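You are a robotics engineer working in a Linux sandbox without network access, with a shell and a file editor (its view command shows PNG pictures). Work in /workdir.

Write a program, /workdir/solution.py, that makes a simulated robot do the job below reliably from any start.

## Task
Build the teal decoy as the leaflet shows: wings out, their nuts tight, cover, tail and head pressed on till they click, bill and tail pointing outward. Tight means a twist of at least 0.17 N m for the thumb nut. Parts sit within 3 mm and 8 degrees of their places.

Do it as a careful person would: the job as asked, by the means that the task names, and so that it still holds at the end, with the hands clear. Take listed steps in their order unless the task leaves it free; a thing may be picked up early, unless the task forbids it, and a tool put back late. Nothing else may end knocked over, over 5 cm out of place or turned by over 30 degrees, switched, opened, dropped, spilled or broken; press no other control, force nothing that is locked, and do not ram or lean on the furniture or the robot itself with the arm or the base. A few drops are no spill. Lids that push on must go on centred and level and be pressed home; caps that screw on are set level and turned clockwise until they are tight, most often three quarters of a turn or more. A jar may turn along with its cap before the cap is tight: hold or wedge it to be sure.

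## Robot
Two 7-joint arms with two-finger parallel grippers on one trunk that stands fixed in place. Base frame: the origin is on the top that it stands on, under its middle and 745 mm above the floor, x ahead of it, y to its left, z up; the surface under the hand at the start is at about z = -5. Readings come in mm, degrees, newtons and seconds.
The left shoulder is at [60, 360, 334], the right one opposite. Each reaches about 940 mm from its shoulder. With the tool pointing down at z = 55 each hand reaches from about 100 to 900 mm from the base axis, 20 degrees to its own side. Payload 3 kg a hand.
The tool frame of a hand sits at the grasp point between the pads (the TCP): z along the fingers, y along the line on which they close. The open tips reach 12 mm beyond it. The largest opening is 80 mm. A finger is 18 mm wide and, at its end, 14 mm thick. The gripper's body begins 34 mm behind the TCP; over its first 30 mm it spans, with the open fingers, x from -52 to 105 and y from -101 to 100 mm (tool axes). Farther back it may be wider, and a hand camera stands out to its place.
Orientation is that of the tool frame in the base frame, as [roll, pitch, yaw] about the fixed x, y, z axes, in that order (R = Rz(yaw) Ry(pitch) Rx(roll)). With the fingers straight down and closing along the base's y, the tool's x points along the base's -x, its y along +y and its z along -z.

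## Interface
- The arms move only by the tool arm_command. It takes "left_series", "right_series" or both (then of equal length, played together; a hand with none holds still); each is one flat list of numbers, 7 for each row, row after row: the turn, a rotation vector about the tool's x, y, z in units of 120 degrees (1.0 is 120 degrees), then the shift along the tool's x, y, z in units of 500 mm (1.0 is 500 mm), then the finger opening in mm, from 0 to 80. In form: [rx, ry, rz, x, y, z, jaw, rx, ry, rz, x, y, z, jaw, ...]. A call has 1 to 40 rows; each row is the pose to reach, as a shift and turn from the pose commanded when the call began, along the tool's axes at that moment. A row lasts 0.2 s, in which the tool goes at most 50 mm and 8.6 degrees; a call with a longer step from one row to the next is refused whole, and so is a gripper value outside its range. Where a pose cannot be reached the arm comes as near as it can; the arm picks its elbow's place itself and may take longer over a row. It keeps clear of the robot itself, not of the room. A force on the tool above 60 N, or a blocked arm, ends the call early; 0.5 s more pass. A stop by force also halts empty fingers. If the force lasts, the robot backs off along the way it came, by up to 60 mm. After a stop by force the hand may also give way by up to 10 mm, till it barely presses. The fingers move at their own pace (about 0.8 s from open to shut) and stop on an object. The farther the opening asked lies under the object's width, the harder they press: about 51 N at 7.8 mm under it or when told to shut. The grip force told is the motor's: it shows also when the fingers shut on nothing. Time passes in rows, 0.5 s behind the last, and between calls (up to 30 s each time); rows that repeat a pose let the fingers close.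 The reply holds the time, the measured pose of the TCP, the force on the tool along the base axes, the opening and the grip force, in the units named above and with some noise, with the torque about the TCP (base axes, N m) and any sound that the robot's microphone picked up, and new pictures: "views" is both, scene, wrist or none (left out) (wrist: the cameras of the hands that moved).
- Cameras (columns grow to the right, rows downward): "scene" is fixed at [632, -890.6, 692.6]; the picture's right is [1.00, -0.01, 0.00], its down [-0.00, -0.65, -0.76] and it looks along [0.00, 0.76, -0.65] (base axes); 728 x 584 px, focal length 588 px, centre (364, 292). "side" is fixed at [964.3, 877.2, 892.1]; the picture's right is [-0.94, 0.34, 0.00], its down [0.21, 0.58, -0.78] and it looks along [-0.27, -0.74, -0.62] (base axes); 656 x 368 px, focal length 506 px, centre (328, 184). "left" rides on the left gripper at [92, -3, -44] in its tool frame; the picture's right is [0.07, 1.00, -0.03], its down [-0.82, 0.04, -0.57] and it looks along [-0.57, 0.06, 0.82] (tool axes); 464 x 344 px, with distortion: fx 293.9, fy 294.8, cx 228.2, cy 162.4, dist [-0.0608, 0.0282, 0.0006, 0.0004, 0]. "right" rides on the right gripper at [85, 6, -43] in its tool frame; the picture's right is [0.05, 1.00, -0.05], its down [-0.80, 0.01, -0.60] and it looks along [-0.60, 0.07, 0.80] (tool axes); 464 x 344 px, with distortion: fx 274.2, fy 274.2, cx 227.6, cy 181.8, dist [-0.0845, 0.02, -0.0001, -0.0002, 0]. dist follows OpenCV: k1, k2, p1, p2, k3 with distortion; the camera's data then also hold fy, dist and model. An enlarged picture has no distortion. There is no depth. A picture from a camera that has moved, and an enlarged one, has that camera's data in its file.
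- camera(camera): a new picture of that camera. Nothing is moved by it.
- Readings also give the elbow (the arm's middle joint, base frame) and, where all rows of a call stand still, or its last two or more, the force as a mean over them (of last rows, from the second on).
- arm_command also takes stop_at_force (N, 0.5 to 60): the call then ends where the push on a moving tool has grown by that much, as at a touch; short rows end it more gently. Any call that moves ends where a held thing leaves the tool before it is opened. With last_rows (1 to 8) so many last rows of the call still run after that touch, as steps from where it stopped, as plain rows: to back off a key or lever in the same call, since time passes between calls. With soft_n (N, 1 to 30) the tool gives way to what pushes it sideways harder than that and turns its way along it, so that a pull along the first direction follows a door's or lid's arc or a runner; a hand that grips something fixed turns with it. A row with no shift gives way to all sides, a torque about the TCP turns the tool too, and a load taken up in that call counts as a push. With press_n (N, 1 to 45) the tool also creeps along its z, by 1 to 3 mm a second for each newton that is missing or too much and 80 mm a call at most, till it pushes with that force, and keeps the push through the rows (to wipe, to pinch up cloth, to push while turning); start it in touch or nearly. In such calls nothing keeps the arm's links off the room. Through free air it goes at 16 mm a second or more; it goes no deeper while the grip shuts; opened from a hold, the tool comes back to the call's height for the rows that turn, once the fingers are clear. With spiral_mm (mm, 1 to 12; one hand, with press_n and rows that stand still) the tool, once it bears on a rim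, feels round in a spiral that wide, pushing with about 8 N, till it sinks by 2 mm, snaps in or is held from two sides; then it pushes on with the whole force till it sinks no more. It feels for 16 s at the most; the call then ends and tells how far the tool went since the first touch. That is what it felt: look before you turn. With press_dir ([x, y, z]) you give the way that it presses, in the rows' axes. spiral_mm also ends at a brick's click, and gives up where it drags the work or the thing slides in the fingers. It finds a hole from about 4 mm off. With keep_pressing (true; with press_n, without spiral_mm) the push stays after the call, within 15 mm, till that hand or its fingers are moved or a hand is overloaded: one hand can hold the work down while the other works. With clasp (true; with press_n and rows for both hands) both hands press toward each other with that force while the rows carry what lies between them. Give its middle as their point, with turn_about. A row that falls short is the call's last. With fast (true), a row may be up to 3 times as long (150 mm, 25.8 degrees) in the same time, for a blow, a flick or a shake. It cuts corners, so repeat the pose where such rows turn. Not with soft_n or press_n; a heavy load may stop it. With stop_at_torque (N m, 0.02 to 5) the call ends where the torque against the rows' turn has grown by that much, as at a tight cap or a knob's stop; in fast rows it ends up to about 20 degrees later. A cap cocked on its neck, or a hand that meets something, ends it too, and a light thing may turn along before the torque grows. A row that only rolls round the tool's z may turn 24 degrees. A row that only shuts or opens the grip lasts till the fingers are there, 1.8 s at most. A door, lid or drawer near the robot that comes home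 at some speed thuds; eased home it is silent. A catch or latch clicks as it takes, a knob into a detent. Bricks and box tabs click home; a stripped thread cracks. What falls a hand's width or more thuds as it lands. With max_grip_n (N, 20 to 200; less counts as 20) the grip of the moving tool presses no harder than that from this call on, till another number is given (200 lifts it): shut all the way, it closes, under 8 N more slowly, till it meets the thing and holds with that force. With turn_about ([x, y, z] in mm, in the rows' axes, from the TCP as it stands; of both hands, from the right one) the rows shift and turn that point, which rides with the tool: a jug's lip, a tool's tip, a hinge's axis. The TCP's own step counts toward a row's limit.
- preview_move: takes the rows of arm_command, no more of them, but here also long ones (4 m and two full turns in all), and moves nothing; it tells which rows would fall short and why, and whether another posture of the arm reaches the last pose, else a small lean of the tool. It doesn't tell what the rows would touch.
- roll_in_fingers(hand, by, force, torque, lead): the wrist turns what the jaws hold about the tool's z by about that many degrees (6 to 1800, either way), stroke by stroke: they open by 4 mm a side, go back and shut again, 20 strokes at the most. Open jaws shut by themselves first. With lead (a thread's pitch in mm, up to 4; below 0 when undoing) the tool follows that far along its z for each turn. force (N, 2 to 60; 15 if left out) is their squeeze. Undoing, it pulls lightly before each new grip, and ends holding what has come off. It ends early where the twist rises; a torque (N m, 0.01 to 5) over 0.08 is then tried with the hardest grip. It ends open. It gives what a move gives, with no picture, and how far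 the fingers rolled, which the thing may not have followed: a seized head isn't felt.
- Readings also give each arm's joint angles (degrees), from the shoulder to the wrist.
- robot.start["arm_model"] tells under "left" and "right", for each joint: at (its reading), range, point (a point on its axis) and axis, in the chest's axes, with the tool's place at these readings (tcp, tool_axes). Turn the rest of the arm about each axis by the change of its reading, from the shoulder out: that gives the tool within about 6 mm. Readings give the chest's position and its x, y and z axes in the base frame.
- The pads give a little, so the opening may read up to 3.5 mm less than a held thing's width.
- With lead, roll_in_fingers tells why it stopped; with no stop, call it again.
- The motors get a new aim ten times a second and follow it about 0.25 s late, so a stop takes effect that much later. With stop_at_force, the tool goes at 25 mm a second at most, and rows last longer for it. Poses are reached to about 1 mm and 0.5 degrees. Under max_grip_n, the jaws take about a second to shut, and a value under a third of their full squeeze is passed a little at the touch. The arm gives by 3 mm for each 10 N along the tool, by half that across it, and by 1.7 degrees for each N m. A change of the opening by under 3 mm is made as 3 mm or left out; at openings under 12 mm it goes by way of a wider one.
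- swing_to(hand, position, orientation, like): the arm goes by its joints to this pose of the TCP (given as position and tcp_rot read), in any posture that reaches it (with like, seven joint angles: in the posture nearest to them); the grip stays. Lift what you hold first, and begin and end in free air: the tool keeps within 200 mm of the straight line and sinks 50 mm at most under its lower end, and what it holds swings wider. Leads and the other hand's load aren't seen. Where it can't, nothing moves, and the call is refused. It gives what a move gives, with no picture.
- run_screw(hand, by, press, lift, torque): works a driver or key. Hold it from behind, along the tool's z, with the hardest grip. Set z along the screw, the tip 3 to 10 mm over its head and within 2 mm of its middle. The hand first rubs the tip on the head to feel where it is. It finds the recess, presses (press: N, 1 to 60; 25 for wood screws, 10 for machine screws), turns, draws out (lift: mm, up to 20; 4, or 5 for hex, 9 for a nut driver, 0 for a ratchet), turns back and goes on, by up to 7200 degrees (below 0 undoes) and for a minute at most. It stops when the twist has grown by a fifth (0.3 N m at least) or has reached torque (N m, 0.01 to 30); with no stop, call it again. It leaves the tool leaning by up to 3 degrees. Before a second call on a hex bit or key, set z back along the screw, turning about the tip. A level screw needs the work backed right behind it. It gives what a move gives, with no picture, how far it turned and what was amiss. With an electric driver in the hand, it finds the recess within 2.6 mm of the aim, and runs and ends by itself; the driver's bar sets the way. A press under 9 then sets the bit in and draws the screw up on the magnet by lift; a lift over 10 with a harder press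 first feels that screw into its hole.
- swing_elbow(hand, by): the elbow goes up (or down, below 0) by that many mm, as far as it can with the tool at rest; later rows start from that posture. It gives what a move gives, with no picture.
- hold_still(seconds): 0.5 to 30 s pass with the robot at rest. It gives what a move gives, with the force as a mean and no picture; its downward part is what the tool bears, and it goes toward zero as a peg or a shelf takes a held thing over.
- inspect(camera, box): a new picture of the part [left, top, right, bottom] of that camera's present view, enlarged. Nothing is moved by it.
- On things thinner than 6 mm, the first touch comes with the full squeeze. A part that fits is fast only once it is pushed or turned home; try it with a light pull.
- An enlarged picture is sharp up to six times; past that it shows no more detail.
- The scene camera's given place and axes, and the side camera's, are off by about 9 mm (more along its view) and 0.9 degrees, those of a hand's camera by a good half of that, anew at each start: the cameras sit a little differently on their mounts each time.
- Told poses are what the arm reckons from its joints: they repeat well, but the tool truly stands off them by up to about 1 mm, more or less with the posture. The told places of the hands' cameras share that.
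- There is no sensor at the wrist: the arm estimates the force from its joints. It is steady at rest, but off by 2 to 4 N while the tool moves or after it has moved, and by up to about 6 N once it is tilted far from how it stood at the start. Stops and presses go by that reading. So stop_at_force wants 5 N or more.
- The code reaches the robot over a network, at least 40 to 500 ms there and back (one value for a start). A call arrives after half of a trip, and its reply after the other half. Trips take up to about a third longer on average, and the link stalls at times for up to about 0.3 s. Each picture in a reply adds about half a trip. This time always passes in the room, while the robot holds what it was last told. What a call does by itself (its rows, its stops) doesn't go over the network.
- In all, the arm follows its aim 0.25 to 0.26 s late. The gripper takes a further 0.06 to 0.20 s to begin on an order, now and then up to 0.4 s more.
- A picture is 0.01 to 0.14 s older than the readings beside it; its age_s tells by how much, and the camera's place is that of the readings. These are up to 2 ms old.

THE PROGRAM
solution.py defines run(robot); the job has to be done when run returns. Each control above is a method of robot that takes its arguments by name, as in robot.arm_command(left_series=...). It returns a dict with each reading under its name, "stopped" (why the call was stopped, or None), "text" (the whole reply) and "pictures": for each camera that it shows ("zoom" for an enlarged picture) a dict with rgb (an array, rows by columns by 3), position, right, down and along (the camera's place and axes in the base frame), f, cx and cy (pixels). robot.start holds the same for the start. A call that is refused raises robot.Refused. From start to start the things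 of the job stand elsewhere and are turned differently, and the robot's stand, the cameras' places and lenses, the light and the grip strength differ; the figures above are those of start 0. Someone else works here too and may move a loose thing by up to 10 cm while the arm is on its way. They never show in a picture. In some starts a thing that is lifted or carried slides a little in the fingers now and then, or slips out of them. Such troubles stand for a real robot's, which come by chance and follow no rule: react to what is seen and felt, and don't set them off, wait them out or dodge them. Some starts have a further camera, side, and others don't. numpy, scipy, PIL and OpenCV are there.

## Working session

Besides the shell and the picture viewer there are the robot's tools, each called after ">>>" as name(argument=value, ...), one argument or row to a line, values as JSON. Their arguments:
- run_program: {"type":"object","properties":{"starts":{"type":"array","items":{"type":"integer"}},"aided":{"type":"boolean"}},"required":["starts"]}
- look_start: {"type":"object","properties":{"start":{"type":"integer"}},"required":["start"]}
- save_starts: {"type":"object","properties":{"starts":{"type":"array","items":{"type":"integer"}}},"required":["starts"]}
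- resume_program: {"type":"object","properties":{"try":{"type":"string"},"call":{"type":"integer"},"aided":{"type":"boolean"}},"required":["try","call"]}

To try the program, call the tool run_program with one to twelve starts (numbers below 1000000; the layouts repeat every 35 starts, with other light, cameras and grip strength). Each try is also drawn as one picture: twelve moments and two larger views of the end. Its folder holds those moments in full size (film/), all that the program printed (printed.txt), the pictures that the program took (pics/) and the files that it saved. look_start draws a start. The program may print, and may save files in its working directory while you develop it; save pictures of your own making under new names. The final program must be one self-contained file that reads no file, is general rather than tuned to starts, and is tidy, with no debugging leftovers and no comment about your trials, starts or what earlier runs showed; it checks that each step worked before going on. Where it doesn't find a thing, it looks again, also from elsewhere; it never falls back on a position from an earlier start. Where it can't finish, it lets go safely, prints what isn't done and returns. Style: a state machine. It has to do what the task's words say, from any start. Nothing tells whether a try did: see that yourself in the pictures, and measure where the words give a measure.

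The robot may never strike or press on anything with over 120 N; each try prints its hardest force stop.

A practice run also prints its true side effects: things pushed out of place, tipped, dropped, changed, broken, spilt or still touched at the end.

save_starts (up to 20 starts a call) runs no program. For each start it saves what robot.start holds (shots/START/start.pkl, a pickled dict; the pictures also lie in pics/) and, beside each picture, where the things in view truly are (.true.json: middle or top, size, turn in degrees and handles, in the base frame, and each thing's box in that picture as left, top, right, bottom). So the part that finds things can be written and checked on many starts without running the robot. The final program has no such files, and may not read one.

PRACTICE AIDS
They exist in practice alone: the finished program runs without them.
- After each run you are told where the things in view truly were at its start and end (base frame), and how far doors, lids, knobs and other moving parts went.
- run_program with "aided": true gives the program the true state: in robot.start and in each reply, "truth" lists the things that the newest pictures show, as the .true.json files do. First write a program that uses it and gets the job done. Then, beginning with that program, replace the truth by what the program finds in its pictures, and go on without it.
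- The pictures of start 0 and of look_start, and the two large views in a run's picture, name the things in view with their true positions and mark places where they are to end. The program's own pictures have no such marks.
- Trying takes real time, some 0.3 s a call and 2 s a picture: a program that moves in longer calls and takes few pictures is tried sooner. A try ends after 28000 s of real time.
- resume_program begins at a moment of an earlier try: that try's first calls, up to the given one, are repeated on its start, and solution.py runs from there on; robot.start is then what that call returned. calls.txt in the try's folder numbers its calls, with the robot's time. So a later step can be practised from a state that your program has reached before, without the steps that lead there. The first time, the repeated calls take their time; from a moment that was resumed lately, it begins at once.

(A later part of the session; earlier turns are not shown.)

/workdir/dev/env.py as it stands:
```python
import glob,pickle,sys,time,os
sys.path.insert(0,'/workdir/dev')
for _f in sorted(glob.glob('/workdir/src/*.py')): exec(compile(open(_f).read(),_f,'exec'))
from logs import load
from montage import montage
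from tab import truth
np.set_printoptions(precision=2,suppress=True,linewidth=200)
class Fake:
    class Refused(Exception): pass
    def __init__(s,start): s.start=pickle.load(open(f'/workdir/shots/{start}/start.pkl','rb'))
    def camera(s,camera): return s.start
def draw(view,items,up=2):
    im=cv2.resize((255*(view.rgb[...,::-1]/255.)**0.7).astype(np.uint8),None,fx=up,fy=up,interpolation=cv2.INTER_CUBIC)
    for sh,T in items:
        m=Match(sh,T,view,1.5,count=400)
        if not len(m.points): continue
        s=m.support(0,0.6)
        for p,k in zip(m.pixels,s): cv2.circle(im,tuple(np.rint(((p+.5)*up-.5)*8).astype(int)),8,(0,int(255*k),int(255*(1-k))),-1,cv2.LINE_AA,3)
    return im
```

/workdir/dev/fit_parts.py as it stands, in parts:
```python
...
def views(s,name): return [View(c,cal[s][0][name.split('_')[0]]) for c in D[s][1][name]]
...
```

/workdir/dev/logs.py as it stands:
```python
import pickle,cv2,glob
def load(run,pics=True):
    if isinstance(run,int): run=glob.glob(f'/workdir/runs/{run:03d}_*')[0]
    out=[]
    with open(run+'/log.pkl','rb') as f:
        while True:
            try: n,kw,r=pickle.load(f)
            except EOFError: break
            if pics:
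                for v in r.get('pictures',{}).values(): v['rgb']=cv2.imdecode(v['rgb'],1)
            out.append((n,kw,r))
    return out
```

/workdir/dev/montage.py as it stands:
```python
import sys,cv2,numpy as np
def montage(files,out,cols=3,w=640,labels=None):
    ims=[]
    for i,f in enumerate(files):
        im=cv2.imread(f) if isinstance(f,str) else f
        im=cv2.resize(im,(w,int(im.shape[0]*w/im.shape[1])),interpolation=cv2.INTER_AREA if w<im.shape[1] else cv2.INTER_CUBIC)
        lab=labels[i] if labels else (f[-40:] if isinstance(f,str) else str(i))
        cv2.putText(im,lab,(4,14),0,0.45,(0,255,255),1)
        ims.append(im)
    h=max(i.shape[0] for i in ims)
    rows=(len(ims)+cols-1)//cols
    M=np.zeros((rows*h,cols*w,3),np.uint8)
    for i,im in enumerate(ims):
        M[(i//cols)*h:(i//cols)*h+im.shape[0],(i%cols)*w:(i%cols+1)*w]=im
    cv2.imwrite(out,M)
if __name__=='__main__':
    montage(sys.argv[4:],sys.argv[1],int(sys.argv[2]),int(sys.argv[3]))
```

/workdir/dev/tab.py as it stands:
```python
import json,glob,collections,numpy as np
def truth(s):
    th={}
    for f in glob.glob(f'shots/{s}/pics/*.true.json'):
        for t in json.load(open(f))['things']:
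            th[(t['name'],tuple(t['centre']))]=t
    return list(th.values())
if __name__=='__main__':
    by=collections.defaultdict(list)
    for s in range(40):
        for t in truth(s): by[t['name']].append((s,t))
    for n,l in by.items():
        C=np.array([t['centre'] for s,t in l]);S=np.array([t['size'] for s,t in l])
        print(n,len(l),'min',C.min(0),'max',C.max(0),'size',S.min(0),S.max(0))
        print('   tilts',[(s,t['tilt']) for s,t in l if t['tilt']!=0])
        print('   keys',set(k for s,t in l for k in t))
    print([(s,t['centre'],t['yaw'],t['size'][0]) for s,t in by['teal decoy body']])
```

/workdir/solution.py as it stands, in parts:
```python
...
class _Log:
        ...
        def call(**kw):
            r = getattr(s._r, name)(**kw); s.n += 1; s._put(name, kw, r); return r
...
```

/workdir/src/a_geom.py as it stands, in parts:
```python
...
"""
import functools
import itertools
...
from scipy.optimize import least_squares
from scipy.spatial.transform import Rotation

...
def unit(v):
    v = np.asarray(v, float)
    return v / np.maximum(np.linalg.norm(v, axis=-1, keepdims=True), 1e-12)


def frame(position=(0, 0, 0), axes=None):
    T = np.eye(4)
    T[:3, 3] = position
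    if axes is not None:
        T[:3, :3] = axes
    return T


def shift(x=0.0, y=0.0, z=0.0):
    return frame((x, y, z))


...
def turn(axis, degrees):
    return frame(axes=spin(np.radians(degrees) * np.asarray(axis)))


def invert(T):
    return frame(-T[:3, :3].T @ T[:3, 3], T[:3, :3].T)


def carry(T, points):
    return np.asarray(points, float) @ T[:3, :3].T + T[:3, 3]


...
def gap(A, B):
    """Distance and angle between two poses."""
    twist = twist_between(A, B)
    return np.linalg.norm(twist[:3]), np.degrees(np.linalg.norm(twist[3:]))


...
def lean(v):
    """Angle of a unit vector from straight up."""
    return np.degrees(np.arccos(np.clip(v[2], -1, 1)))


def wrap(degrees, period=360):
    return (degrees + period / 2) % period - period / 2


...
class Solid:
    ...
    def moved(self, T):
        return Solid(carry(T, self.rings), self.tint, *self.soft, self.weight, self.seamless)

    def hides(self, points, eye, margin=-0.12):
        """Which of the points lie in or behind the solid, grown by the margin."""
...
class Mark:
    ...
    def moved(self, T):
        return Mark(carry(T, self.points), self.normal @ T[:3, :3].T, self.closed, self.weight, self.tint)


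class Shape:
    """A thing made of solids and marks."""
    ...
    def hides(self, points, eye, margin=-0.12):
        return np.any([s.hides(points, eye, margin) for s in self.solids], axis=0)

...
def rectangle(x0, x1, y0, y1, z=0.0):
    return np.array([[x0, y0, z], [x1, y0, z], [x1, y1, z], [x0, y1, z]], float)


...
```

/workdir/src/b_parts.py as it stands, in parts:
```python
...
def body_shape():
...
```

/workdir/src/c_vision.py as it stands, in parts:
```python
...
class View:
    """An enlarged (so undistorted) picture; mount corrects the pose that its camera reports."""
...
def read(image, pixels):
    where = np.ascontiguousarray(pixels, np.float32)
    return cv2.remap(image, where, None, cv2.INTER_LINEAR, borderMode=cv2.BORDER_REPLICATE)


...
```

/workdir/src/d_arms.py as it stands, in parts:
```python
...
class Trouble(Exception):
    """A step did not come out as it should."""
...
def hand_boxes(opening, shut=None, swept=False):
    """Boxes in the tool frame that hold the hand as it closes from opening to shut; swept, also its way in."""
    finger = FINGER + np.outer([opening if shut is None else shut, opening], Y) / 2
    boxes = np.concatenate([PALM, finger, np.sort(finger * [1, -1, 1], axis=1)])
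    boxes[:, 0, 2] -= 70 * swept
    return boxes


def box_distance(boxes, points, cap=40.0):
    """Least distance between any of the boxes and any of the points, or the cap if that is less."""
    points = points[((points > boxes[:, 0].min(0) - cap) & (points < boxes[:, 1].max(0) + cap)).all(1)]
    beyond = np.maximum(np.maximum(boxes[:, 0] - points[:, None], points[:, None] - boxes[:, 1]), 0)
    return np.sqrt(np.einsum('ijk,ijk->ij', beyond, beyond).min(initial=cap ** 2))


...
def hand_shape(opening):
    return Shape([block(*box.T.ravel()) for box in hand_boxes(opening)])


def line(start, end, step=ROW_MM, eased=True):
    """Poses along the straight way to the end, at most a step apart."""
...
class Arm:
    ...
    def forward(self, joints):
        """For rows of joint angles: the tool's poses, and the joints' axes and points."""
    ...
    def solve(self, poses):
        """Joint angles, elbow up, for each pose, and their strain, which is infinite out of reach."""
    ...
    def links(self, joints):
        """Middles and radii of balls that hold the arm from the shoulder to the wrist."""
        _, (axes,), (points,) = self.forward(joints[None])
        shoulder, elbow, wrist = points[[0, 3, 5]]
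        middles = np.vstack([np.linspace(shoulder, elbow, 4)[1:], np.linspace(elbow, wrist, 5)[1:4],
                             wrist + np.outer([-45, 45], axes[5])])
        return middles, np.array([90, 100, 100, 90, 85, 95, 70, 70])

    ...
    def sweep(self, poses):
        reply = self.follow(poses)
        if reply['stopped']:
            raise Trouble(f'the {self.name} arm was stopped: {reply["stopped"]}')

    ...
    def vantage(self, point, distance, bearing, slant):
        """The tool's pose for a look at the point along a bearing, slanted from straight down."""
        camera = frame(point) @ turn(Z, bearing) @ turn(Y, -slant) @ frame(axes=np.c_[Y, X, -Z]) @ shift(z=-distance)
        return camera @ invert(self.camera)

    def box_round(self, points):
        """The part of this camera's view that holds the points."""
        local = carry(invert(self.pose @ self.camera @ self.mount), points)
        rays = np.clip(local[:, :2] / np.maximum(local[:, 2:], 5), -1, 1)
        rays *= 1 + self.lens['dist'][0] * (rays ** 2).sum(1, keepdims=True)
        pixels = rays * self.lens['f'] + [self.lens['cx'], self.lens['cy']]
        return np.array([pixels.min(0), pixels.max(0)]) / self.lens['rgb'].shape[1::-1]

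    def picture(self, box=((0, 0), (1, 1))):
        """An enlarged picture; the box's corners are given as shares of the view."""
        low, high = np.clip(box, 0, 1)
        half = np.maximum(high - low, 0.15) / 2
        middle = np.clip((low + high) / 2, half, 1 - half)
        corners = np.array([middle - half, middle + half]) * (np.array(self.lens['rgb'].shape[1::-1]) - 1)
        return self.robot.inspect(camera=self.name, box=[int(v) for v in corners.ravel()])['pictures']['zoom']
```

```bash
cd /workdir && cat > src/e_bench.py <<'E'


# ---------------------------------------------------------------- what stands where, and plans

# An arm with a grasp on a part at some pose of the part, and the room that the hand has there.
Hold = collections.namedtuple('Hold', 'cost arm grasp pose room')
STANDOFF = 45.0


def resting(shape, up):
    """The pose of a shape that lies on z = 0 with that axis up and its middle over the origin."""
    axis = unit(np.cross(up, Z)) if abs(up[2]) < 0.999 else X
    T = turn(axis, lean(up)) @ frame(-shape.middle)
    return shift(z=-carry(T, shape.corners)[:, 2].min()) @ T


@functools.lru_cache(maxsize=None)
def room_between(first, second):
    """The room between two hands that come in to these grasps on one part."""
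    return min(box_distance(hand_boxes(a.width + 10, a.width, swept=True),
                            carry(invert(a.pose) @ b.pose, hand_shape(round(b.width)).skin(10)), cap=15)
               for a, b in ((first, second), (second, first)))


class Bench:
    """What is known of the table top, and the moves that are possible on it."""

    def __init__(self, arms):
        self.arms = arms
        self.table, self.hull, self.body, self.parts = 0.0, body_shape(), None, []
        self.fixtures, self.spots = np.zeros((0, 3)), np.zeros((0, 4))

    def other(self, arm):
        return next(a for a in self.arms if a is not arm)

    def holder(self, part):
        return next((arm for arm in self.arms if arm.part is part), None)

    def things(self, but=None):
        parts = [(p.shape, p.pose) for p in self.parts if not self.holder(p)]
        return [(shape, T) for shape, T in [(self.hull, self.body)] + parts if T is not None and shape is not but]

    def assembly(self, but=None):
        """The body with the parts that are on it, as one shape."""
        mounted = [p.shape.moved(invert(self.body) @ p.pose) for p in self.parts if p.mounted and p is not but]
        return Shape([piece for shape in [self.hull] + mounted for piece in shape.pieces])

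    def move_body(self, T):
        for part in self.parts:
            if part.mounted:
                part.pose = T @ invert(self.body) @ part.pose
        self.body = T

    def obstacles(self, but=None, more=()):
        return np.vstack([self.fixtures, *more] + [carry(T, shape.skin()) for shape, T in self.things(but)])

    def room(self, arm, pose, joints, boxes, obstacles):
        """How far the boxes of a hand, and its arm, are from the obstacles and the table."""
        lowest = pose[2, 3] + (boxes * pose[2, :3]).min(1).sum(1).min()
        middles, radii = arm.links(joints)
        lowest_link = (middles[:, 2] - radii).min()
        high = obstacles[obstacles[:, 2] > lowest_link - 40]
        return min(lowest - self.table, lowest_link - self.table, (cdist(high, middles) - radii).min(initial=40),
                   box_distance(boxes, carry(invert(pose), obstacles[obstacles[:, 2] > lowest - 40])))

    def route(self, arm, target):
        """Poses that take a hand and its load to the target, as low as is clear; None if there is no way."""
        start = arm.pose
        (first, last), strain = arm.solve([start, target])
        if np.isinf(strain[1]):
            return None
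        first[6] = arm.joints[6] + wrap(first[6] - arm.joints[6])
        obstacles = self.obstacles(more=[self.other(arm).skin()])
        boxes = hand_boxes(max(arm.width, arm.jaw), arm.width if arm.part else min(arm.width, arm.jaw))
        if arm.part:
            solids = [carry(invert(arm.grasp.pose), s.rings.reshape(-1, 3)) for s in arm.part.shape.solids]
            boxes = np.concatenate([boxes, [(c.min(0), c.max(0)) for c in solids]])
        turning = arm.forward(np.linspace(first, last, 21))[0]
        angle = 20 * max(gap(A, B)[1] for A, B in zip(turning, turning[1:]))
        count = int(1.6 * max(gap(start, target)[0] / ROW_MM, angle / ROW_DEGREES)) + 2
        shares = np.sin(np.linspace(0, np.pi / 2, count + 1))[:, None] ** 2
        crossing = arm.forward(first + shares * (last - first))[0]
        crossing[:, :3, 3] = start[:3, 3] + shares * (target[:3, 3] - start[:3, 3])
        crossing[0], crossing[-1] = start, target
        for floor in min(start[2, 3], target[2, 3]) + np.array([0, 25, 50, 80, 120, 170, 230, 300]):
            crossing[:, 2, 3] = np.maximum(crossing[:, 2, 3], floor)
            path = np.array([start, *line(start, crossing[0]), *crossing[1:], *line(crossing[-1], target)])
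            joints, strain = arm.solve(path)
            way = np.r_[0, np.cumsum(np.linalg.norm(np.diff(path[:, :3, 3], axis=0), axis=1))]
            if np.isinf(strain[way > 60]).any() or abs(np.diff(joints[way > 60], axis=0)).max(initial=0) > 40:
                continue
            room = np.array([self.room(arm, T, q, boxes, obstacles) for T, q in zip(path, joints)])
            if (room > np.minimum(18, np.minimum(room[0] + way / 8, room[-1] + (way[-1] - way) / 8) - 3)).all():
                return list(path[1:])
        return None

    def vantages(self, arm, shape, T, distance, slant, unlike=()):
        """Poses for a look at a thing, the best first: in reach, unhindered, and across the given views."""
        point, skin = carry(T, shape.middle), carry(T, shape.skin(8)[::1 + len(shape.skin(8)) // 60])
        poses = [arm.vantage(point, distance * farther, bearing, slant * share)
                 for farther, share in ((1, 1), (1.25, 0.6)) for bearing in range(0, 360, 20)]
        other = self.other(arm)
        blockers = self.things(shape) + [(hand_shape(round(other.width)), other.pose)]
        obstacles = self.obstacles(more=[other.skin()])
        costs = {}
        for k, (pose, joints, strain) in enumerate(zip(poses, *arm.solve(poses))):
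            if strain < np.inf and self.room(arm, pose, joints, hand_boxes(80, 0), obstacles) > 25:
                eye = (pose @ arm.camera)[:3, 3]
                hidden = np.any([s.hides(carry(invert(B), skin), carry(invert(B), eye)) for s, B in blockers], axis=0)
                alike = [unit((point - eye)[:2]) @ unit((point - v.pose[:3, 3])[:2]) for v in unlike]
                costs[k] = (0.5 * strain + abs(joints - arm.joints).max() / 150 + 6 * hidden.mean() + 1.5 * (k >= 18)
                            + 2 * max([a * a + 0.6 * a for a in alike], default=0))
        return [poses[k] for k in sorted(costs, key=costs.get)]

    def holds(self, pairs, poses, obstacles, steepest, standoff=STANDOFF):
        """Each pair of arm and grasp that can get at the part, with the best of the part's poses for it."""
        found = {}
        for arm in self.arms:
            tries = [(grasp, pose, pose @ grasp.pose) for a, grasp in pairs if a is arm for pose in poses]
            tries = [(grasp, pose, T) for grasp, pose, T in tries if lean(-T[:3, 2]) < steepest]
            if not tries:
                continue
            joints, strain = arm.solve([T for _, _, T in tries])
            strain = np.maximum(strain, arm.solve([T @ shift(z=-standoff) for _, _, T in tries])[1])
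            costs = 0.6 * strain + [grasp.cost + 3 * (lean(-T[:3, 2]) / steepest) ** 1.5 for grasp, _, T in tries]
            for k in np.argsort(costs):
                grasp, pose, T = tries[k]
                if costs[k] < np.inf and (arm, grasp) not in found:
                    room = self.room(arm, T, joints[k], hand_boxes(grasp.width + 6, grasp.width, swept=True), obstacles)
                    if room > 1:
                        found[arm, grasp] = Hold(costs[k] + 4 / (room + 1), arm, grasp, pose, room)
        return sorted(found.values(), key=lambda hold: hold.cost)

    def picks(self, part, pose, firm=False, more=()):
        """The ways to get hold of a part that lies at the pose, or the way that it is held."""
        if pose is None:
            arm = self.holder(part)
            return [Hold(0, arm, arm.grasp, None, 0)]
        overhead = np.vstack([np.zeros((0, 3)), *more] + [carry(p.pose, p.shape.skin(8)) for p in self.parts if p.mounted])
        skin = carry(pose, part.shape.skin(8))
        if cdist(overhead[overhead[:, 2] > skin[:, 2].max() + 25, :2], skin[:, :2]).min(initial=99) < 8:
            return []
        pairs = [(arm, grasp) for arm in self.arms for grasp in part.grasps if grasp.firm or not firm]
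        return self.holds(pairs, [pose], self.obstacles(part.shape, more), 58)

    def seats(self, part, pairs, more=()):
        goals = [self.body @ goal for goal in part.goals]
        pairs = [(arm, grasp) for arm, grasp in pairs if grasp.firm]
        return self.holds(pairs, goals, self.obstacles(part.shape, more), 6 if part.fastening == 'screw' else 36)

    def meeting(self, giver, taker):
        """The taker's hold at the place in the air where both hands can be on the part; None if there is none."""
        left, right = (h.grasp.pose for h in sorted((giver, taker), key=lambda hold: hold.arm.name))
        across = unit(right[:3, 2] - left[:3, 2])
        ahead = unit(np.cross(across, 0.01 * left[:3, 0] - right[:3, 2] - left[:3, 2]))
        level = invert(frame((left[:3, 3] + right[:3, 3]) / 2, np.c_[ahead, across, np.cross(ahead, across)]))
        poses = np.array([shift(x, 0, z) @ turn(Z, yaw) @ turn(X, roll) @ turn(Y, pitch) @ level
                          for x, z, yaw, roll, pitch in itertools.product(
                              (480, 560), (200, 260, 320), (-20, 0, 20), (-15, 0, 15), range(0, 360, 30))])
        solved = [(h, *h.arm.solve(poses @ h.grasp.pose @ shift(z=-back))) for h in (giver, taker) for back in (0, 70)]
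        costs = 0.3 * sum(strain for _, _, strain in solved) + poses[:, 2, 3] / 200
        obstacles = self.obstacles()
        for k in np.argsort(costs)[:150]:
            if costs[k] < np.inf and all(self.room(h.arm, poses[k] @ h.grasp.pose, joints[k], hand_boxes(80, 0, True),
                                                   obstacles) > 30 for h, joints, _ in solved):
                return taker._replace(pose=poses[k])
        return None

    def plan(self, part, pose, more=()):
        """Holds that bring a part to its place: the first one, those of any hand-overs, and that at the place."""
        picks = {(h.arm, h.grasp): h for h in self.picks(part, pose, True, more)}
        direct = [(picks[h.arm, h.grasp], h) for h in self.seats(part, picks, more)]
        if direct:
            return list(min(direct, key=lambda chain: chain[0].cost + chain[1].cost))
        picks = self.picks(part, pose, False, more)[:24]
        seats = [h for arm in self.arms if picks for h in self.seats(part, [(arm, g) for g in part.grasps], more)[:12]]
        once = ((a, b) for a in picks for b in seats if a.arm is not b.arm)
        twice = ((a, Hold(grasp.cost, self.other(a.arm), grasp, None, 0), b) for a in picks[:4]
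                 for b in [h for h in seats if h.arm is a.arm][:3] for grasp in part.grasps[::3])
        for chains in (once, twice):
            chains = [(chain, min(room_between(a.grasp, b.grasp) for a, b in zip(chain, chain[1:]))) for chain in chains]
            chains = [(sum(h.cost for h in chain) + 16 / (room + 2), chain) for chain, room in chains if room > 2]
            for _, chain in sorted(chains, key=lambda c: c[0])[:8]:
                meetings = [self.meeting(a, b) for a, b in zip(chain, chain[1:])]
                if all(meetings):
                    return [chain[0], *meetings, chain[-1]]
        return None

    def plan_aside(self, part, pose, more=()):
        """Two holds that take a part to a free spot from where it can be mounted later."""
        picks = {(h.arm, h.grasp): h for h in self.picks(part, pose)[:12]}
        obstacles = self.obstacles(part.shape, more)
        standing = obstacles[obstacles[:, 2] > self.table + BOARD + 1][::3]
        nearest = max((T[:3, :3] @ up for T in part.twins for up in part.ups), key=lambda up: up @ part.pose[2, :3])
        rests = [turn(Z, yaw) @ resting(part.shape, up) for up in (nearest, Z) for yaw in range(0, 360, 45)]
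        spots = self.spots[self.spots[:, 3] > min(part.shape.radius, 50), :3]
        room = cdist(spots[:, :2], standing[:, :2]).min(1) - part.shape.radius
        costs = np.where(room > 15, cdist(spots, [part.pose[:3, 3]])[:, 0] / 8 - np.minimum(room, 100), np.inf)
        for _ in range(6):
            if not picks or costs.min(initial=np.inf) == np.inf:
                break
            spot = spots[costs.argmin()]
            costs[cdist(spots, [spot])[:, 0] < 70] = np.inf
            for hold in self.holds(picks, [frame(spot) @ T for T in rests], self.obstacles(part.shape), 58)[:3]:
                if self.plan(part, hold.pose, more):
                    return [picks[hold.arm, hold.grasp], hold]
        return None
E
sed -i 's/^import functools/import collections\nimport enum\nimport functools/; s/^from scipy.spatial.transform/from scipy.spatial.distance import cdist\nfrom scipy.spatial.transform/' src/a_geom.py
python3 - <<'E'
import sys; sys.path.insert(0,'/workdir/dev')
import json,glob
for s in (2,4):
    from tab import truth
    for t in truth(s): print({k:v for k,v in t.items() if k!='box'})
E
```

```text
{'name': 'teal decoy body', 'centre': [547.0, 53.0, 41.0], 'size': [271.0, 132.0, 97.0], 'yaw': 1.0, 'tilt': 0, 'foot_top_z': [-7.0, 90.0]}
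{'name': 'decoy battery pack', 'centre': [812.0, 312.0, 7.0], 'size': [30.0, 28.0, 56.0], 'yaw': -94.0, 'tilt': 90, 'foot_top_z': [-7.0, 21.0]}
{'name': 'wing motor', 'centre': [737.0, 370.0, 28.0], 'size': [27.0, 33.0, 44.0], 'yaw': -62.0, 'tilt': 0, 'foot_top_z': [6.0, 50.0]}
{'name': 'remote receiver', 'centre': [723.0, 289.0, 23.0], 'size': [14.0, 25.0, 35.0], 'yaw': 164.0, 'tilt': 0, 'foot_top_z': [6.0, 41.0]}
{'name': 'decoy wing', 'centre': [533.0, -362.0, 6.0], 'size': [66.0, 169.0, 14.0], 'yaw': 130.0, 'tilt': 16, 'foot_top_z': [-21.0, 33.0]}
{'name': 'decoy wing', 'centre': [507.0, -213.0, 11.0], 'size': [66.0, 169.0, 14.0], 'yaw': -68.0, 'tilt': 0, 'foot_top_z': [4.0, 18.0]}
{'name': 'back cover', 'centre': [642.0, 327.0, 17.0], 'size': [104.0, 50.0, 23.0], 'yaw': -27.0, 'tilt': 0, 'foot_top_z': [6.0, 29.0]}
{'name': 'thumb nut', 'centre': [670.0, -252.0, 11.0], 'size': [24.0, 24.0, 15.0], 'yaw': -77.0, 'tilt': 0, 'foot_top_z': [4.0, 19.0]}
{'name': 'thumb nut', 'centre': [635.0, -179.0, 11.0], 'size': [24.0, 24.0, 15.0], 'yaw': -119.0, 'tilt': 0, 'foot_top_z': [4.0, 19.0]}
{'name': 'decoy tail', 'centre': [551.0, 400.0, 21.0], 'size': [79.0, 43.0, 30.0], 'yaw': 25.0, 'tilt': 0, 'foot_top_z': [6.0, 36.0]}
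{'name': 'decoy head', 'centre': [521.0, 299.0, 24.0], 'size': [85.0, 41.0, 63.0], 'yaw': -61.0, 'tilt': 94, 'foot_top_z': [2.0, 46.0]}
{'name': 'orange parts board', 'centre': [620.0, 357.0, -1.0], 'size': [189.0, 279.0, 13.0], 'yaw': 90.0, 'tilt': 0, 'foot_top_z': [-7.0, 6.0]}
{'name': 'wing board', 'centre': [557.0, -255.0, 1.0], 'size': [203.0, 285.0, 17.0], 'yaw': 98.0, 'tilt': 0, 'foot_top_z': [-7.0, 10.0]}
{'name': 'orange t-shirt', 'centre': [604.0, 709.0, 20.0], 'corners': [[640.0, 578.0, -5.0], [698.0, 771.0, 25.0], [583.0, 848.0, 16.0], [501.0, 637.0, 2.0]], 'top_z': 62.0, 'own_corners': [[640.0, 578.0, -5.0], [629.0, 806.0, -6.0], [512.0, 710.0, -3.0], [555.0, 635.0, -6.0]], 'lies_open': 0.18, 'neck': [529.0, 739.0, 6.0]}
{'name': 'teal decoy body', 'centre': [501.0, 40.0, 45.0], 'size': [270.0, 131.0, 96.0], 'yaw': -44.0, 'tilt': 0, 'foot_top_z': [-3.0, 93.0]}
{'name': 'decoy battery pack', 'centre': [693.0, 247.0, 37.0], 'size': [30.0, 28.0, 56.0], 'yaw': -31.0, 'tilt': 0, 'foot_top_z': [9.0, 65.0]}
{'name': 'wing motor', 'centre': [618.0, 388.0, 32.0], 'size': [27.0, 33.0, 44.0], 'yaw': 81.0, 'tilt': 0, 'foot_top_z': [9.0, 54.0]}
{'name': 'remote receiver', 'centre': [745.0, 326.0, 10.0], 'size': [13.0, 25.0, 35.0], 'yaw': 104.0, 'tilt': 90, 'foot_top_z': [-3.0, 22.0]}
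{'name': 'decoy wing', 'centre': [392.0, -356.0, 13.0], 'size': [66.0, 169.0, 13.0], 'yaw': 69.0, 'tilt': 22, 'foot_top_z': [-7.0, 33.0]}
{'name': 'decoy wing', 'centre': [451.0, -212.0, 15.0], 'size': [66.0, 169.0, 13.0], 'yaw': 77.0, 'tilt': 0, 'foot_top_z': [8.0, 22.0]}
{'name': 'back cover', 'centre': [596.0, 323.0, 21.0], 'size': [104.0, 50.0, 23.0], 'yaw': 14.0, 'tilt': 0, 'foot_top_z': [9.0, 32.0]}
{'name': 'thumb nut', 'centre': [620.0, -220.0, 15.0], 'size': [24.0, 24.0, 14.0], 'yaw': -139.0, 'tilt': 0, 'foot_top_z': [8.0, 23.0]}
{'name': 'thumb nut', 'centre': [529.0, -286.0, 15.0], 'size': [24.0, 24.0, 14.0], 'yaw': -89.0, 'tilt': 0, 'foot_top_z': [8.0, 23.0]}
{'name': 'decoy tail', 'centre': [483.0, 351.0, 24.0], 'size': [78.0, 42.0, 30.0], 'yaw': 116.0, 'tilt': 0, 'foot_top_z': [9.0, 40.0]}
{'name': 'decoy head', 'centre': [553.0, 236.0, 41.0], 'size': [85.0, 40.0, 63.0], 'yaw': -172.0, 'tilt': 0, 'foot_top_z': [9.0, 72.0]}
{'name': 'orange parts board', 'centre': [586.0, 305.0, 3.0], 'size': [203.0, 251.0, 12.0], 'yaw': 96.0, 'tilt': 0, 'foot_top_z': [-3.0, 9.0]}
{'name': 'wing board', 'centre': [488.0, -273.0, 5.0], 'size': [203.0, 285.0, 17.0], 'yaw': 79.0, 'tilt': 0, 'foot_top_z': [-3.0, 14.0]}
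```

```bash
cd /workdir && cat > src/g_rig.py <<'E'


# ---------------------------------------------------------------- moving about and looking

class Rig:
    """The two arms at the bench: the moves and looks that the job's states are made of."""

    def __init__(self, robot):
        readings = dict(robot.start)
        self.arms = [Arm(robot, name, readings) for name in HANDS]
        self.bench = Bench(self.arms)

    def park(self, arm):
        """Takes an arm out of the way and back to its usual posture."""
        home = shift(470, SIDE[arm.name] * 540, 300) @ turn(Y, 180)
        if max(gap(arm.pose, home)) > 5:
            path = self.bench.route(arm, home)
            if path is None:
                raise Trouble(f'the {arm.name} arm finds no way out')
            arm.sweep(path)
        usual = arm.solve([home])[0][0]
        if abs(usual - arm.joints).max() > 12:
            arm.call('swing_to', hand=arm.name, position=home[:3, 3].tolist(), orientation=[180, 0, 180],
                     like=usual.tolist())

    def travel(self, arm, *targets):
        """Takes a hand to the first of the targets that there is a way to."""
        if abs(wrap(arm.solve([arm.pose])[0][0] - arm.joints)).max() > 35:
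            self.park(arm)
        for hindrance in (None, self.bench.other(arm), arm):
            if hindrance:
                self.park(hindrance)
            for target in targets[:4]:
                path = self.bench.route(arm, target)
                if path:
                    arm.sweep(path)
                    if max(gap(arm.pose, target)) > 8:
                        raise Trouble(f'the {arm.name} arm fell short')
                    return
        raise Trouble(f'the {arm.name} arm finds no way')

    def view(self, arm, box=((0, 0), (1, 1))):
        other = self.bench.other(arm)
        fingers = Shape(hand_shape(round(arm.width)).pieces[len(PALM):])
        return View(arm.picture(box), arm.mount, [(fingers, arm.pose), (hand_shape(round(other.width)), other.pose)])

    def look(self, arm, points, margin=12):
        """A view of the points and what lies within the margin of them."""
        grown = np.reshape(points, (-1, 1, 3)) + margin * np.vstack([np.eye(3), -np.eye(3)])
        return self.view(arm, arm.box_round(grown.reshape(-1, 3)))

    def face(self, arm, shape, T, distance, slant, unlike=()):
        """Brings a hand's camera to where it sees a thing well."""
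        poses = self.bench.vantages(arm, shape, T, distance, slant, unlike)
        if not poses:
            raise Trouble(f'the {arm.name} camera has no place to look from')
        self.travel(arm, *poses)

    def free_arm(self, point):
        """The empty hand that is nearest to the point; the other one makes room."""
        arm = min(self.arms, key=lambda a: (a.part is not None, -SIDE[a.name] * point[1]))
        other = self.bench.other(arm)
        if np.linalg.norm(other.pose[:2, 3] - point[:2]) < 450:
            self.park(other)
        return arm

    def scan(self, arm):
        """Views from above of an arm's half of the table."""
        self.park(self.bench.other(arm))
        side, views = SIDE[arm.name], []
        for x, y, bearing, slant in ((570, 150, 30, 12), (610, 300, 0, 22), (570, 350, -35, 12)):
            self.travel(arm, arm.vantage((x, side * y, 0), 430, side * bearing, slant))
            views += [self.view(arm, np.add([(0, 0), (0.5, 0.5)], corner)) for corner in itertools.product((0, 0.5), repeat=2)]
        return views

    def circle_body(self, arm, slants):
        """Views of the body's deck from several sides."""
        bench, views = self.bench, []
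        self.park(bench.other(arm))
        for slant in slants:
            self.face(arm, bench.hull, bench.body @ shift(z=20), 230, slant, views)
            views.append(self.look(arm, carry(bench.body, rectangle(-85, 85, -45, 45, 10))))
        return views
E
cat > dev/build.py <<'E'
import glob,sys
s=''.join(open(f).read() for f in sorted(glob.glob('/workdir/src/*.py')))
for f in sys.argv[1:]: s+='\n\n'+open(f'/workdir/dev/{f}.py').read()
compile(s,'solution.py','exec')
open('/workdir/solution.py','w').write(s); print(len(s.splitlines()),'lines')
E
cat > dev/collect.py <<'E'
def run(robot):
    rig=Rig(robot); b=rig.bench
    b.fixtures=np.array([(350-.51*z,y,z) for z in range(0,280,15) for y in range(-310,300,15)],float)
    t=[t for t in robot.start['truth'] if 'body' in t['name']][0]
    for arm in rig.arms:
        n=robot.n; rig.scan(arm); print('SCAN',arm.name,n,robot.n,arm.joints)
    b.body=shift(*t['centre'][:2],t['foot_top_z'][0]+64.5)@turn(Z,t['yaw'])
    for arm in rig.arms[::-1]:
        n=robot.n; rig.circle_body(arm,(10,35,50,35,50)); print('BODY',arm.name,n,robot.n,arm.joints)
        rig.travel(arm,arm.vantage((220,0,100),500,-SIDE[arm.name]*150,50)); n=robot.n; rig.view(arm); print('LEAF',arm.name,n,robot.n,arm.joints)
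E
python3 dev/build.py collect logwrap
```

```text
1126 lines
```

>>> run_program(
  starts=[2,3],
  aided=true,
)

```text
start 2: the program ran to its end; ended at 151 s after 65 calls; force stops 0; side effects: none; picture: runs/011_start2/film.png
truly, at the start (base frame, mm): teal decoy body middle [547.0, 53.0, 41.0], turned 1.0 degrees; decoy battery pack middle [812.0, 312.0, 7.0], turned -94.0 degrees; wing motor middle [737.0, 370.0, 28.0], turned -62.0 degrees; remote receiver middle [723.0, 289.0, 23.0], turned 164.0 degrees; decoy wing middle [533.0, -362.0, 6.0], turned 130.0 degrees; decoy wing middle [507.0, -213.0, 11.0], turned -68.0 degrees; back cover middle [642.0, 327.0, 17.0], turned -27.0 degrees; thumb nut middle [670.0, -252.0, 11.0], turned -77.0 degrees; thumb nut middle [635.0, -179.0, 11.0], turned -119.0 degrees; decoy tail middle [551.0, 400.0, 21.0], turned 25.0 degrees; decoy head middle [521.0, 299.0, 24.0], turned -61.0 degrees; orange parts board middle [620.0, 357.0, -1.0], turned 90.0 degrees; wing board middle [557.0, -255.0, 1.0], turned 98.0 degrees; orange t-shirt middle [604.0, 709.0, 20.0], its own corners (two of the hem, then the upper outer ends) [[640.0, 578.0, -5.0], [629.0, 806.0, -6.0], [512.0, 710.0, -3.0], [555.0, 635.0, -6.0]], the middle of its top edge [529.0, 739.0, 6.0], 18% lying open
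truly, at the end (base frame, mm): teal decoy body middle [547.0, 53.0, 41.0], turned 1.0 degrees; decoy battery pack middle [812.0, 312.0, 7.0], turned -94.0 degrees; wing motor middle [737.0, 370.0, 28.0], turned -62.0 degrees; remote receiver middle [723.0, 289.0, 23.0], turned 164.0 degrees; decoy wing middle [533.0, -362.0, 6.0], turned 130.0 degrees; decoy wing middle [507.0, -213.0, 11.0], turned -68.0 degrees; back cover middle [642.0, 327.0, 17.0], turned -27.0 degrees; thumb nut middle [670.0, -252.0, 11.0], turned -77.0 degrees; thumb nut middle [635.0, -179.0, 11.0], turned -119.0 degrees; decoy tail middle [551.0, 400.0, 21.0], turned 25.0 degrees; decoy head middle [521.0, 299.0, 24.0], turned -61.0 degrees; wing board middle [557.0, -255.0, 1.0], turned 98.0 degrees; decoy leaflet middle [188.0, 41.0, 126.0], turned 91.0 degrees
BODY left 50 63 [  4.3   0.4  28.2 148.2  21.6  11.8 -26.7]
LEAF left 64 65 [   9.3   -9.    12.3  115.6   16.9   88.5 -130.5]
real time 105 cpu 2 calls 65

start 3: the program ran to its end; ended at 135 s after 66 calls; force stops 0; side effects: none; picture: runs/011_start3/film.png
truly, at the start (base frame, mm): teal decoy body middle [552.0, 47.0, 38.0], turned -98.0 degrees; decoy battery pack middle [634.0, 179.0, 6.0], turned -71.0 degrees; wing motor middle [584.0, 444.0, 13.0], turned 116.0 degrees; remote receiver middle [659.0, 338.0, 21.0], turned -162.0 degrees; decoy wing middle [535.0, -258.0, 8.0], turned -82.0 degrees; decoy wing middle [545.0, -159.0, 9.0], turned -89.0 degrees; back cover middle [616.0, 302.0, 15.0], turned 136.0 degrees; thumb nut middle [673.0, -240.0, 10.0], turned 12.0 degrees; thumb nut middle [703.0, -160.0, 10.0], turned -53.0 degrees; decoy tail middle [460.0, 342.0, 19.0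], turned -16.0 degrees; decoy head middle [441.0, 260.0, 15.0], turned -73.0 degrees; wing board middle [567.0, -224.0, 0.0], turned 77.0 degrees; orange parts board middle [580.0, 318.0, -2.0], turned 107.0 degrees; decoy leaflet middle [173.0, -27.0, 124.0], turned 91.0 degrees
truly, at the end (base frame, mm): teal decoy body middle [552.0, 47.0, 38.0], turned -98.0 degrees; decoy battery pack middle [634.0, 179.0, 6.0], turned -71.0 degrees; wing motor middle [584.0, 444.0, 13.0], turned 116.0 degrees; remote receiver middle [659.0, 338.0, 21.0], turned -162.0 degrees; decoy wing middle [535.0, -258.0, 8.0], turned -82.0 degrees; decoy wing middle [545.0, -159.0, 9.0], turned -89.0 degrees; back cover middle [616.0, 302.0, 15.0], turned 136.0 degrees; thumb nut middle [673.0, -240.0, 10.0], turned 12.0 degrees; thumb nut middle [703.0, -160.0, 10.0], turned -53.0 degrees; decoy tail middle [460.0, 342.0, 19.0], turned -16.0 degrees; decoy head middle [441.0, 260.0, 15.0], turned -73.0 degrees; wing board middle [567.0, -224.0, 0.0], turned 77.0 degrees
BODY left 50 64 [ -2.3   1.   35.  148.  -13.3  10.9  27.3]
LEAF left 65 66 [  10.4   -9.2   11.2  115.8   15.8   88.1 -129.3]
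real time 98 cpu 2 calls 66
```

```bash
cd /workdir && cat runs/011_start2/out.txt; grep -c swing runs/011_start*/calls.txt; cat > dev/t6.py <<'E'
from env import *
L=load('runs/011_start2')
Z_=[r['pictures']['zoom'] for n,kw,r in L if n=='inspect']
print(len(Z_),[c['f'] for c in Z_[:4]])
for i,(n,kw,r) in enumerate(L):
    if n=='swing_to': print(L[i-1][2].get(kw['hand']+'_joint angles'),np.array(kw['like']),r[kw['hand']+'_joint angles'],r['time_s']-L[i-1][2].get('time_s',0))
montage([c['rgb'][...,::-1].copy() for c in Z_[:16]+Z_[26:30]+Z_[32:36]],'tmp/m1.png',6,290)
E
python3 dev/t6.py
```

```text
SCAN left 2 19 [  2.9   1.1  -0.2 112.7  -7.3  82.3 -28.4]
SCAN right 19 35 [ -8.    1.5  10.7 112.   -8.3  86.  -27.3]
BODY right 35 48 [  9.8  19.7  21.5 117.1  14.8  42.9 -78.8]
LEAF right 49 50 [   2.   -10.1   19.6  117.1   14.3   86.  -129.9]
BODY left 50 63 [  4.3   0.4  28.2 148.2  21.6  11.8 -26.7]
LEAF left 64 65 [   9.3   -9.    12.3  115.6   16.9   88.5 -130.5]
runs/011_start2/calls.txt:3
runs/011_start3/calls.txt:3
36 [624.8, 620.5, 624.4, 620.4]
[-2.5, -15.9, -20.5, 140.1, -6.9, 55.1, -18.4] [-20.48 -14.98  -3.12 140.1   -0.99  54.86 -22.93] [-20.6, -15.0, -3.0, 140.1, -1.1, 54.8, -22.9] 1.8000000000000007
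[-44.6, -15.6, 20.3, 139.7, 6.6, 55.2, -28.9] [-20.48 -14.98  -3.12 140.1   -0.99  54.86 -22.93] [-20.9, -14.9, -2.6, 140.0, -0.9, 54.9, -23.0] 1.8999999999999915
[-33.1, -14.9, 9.1, 139.7, 3.0, 55.3, -26.2] [-20.48 -14.98  -3.12 140.1   -0.99  54.86 -22.93] [-21.7, -15.0, -1.8, 140.2, -0.8, 54.6, -23.3] 1.5
```

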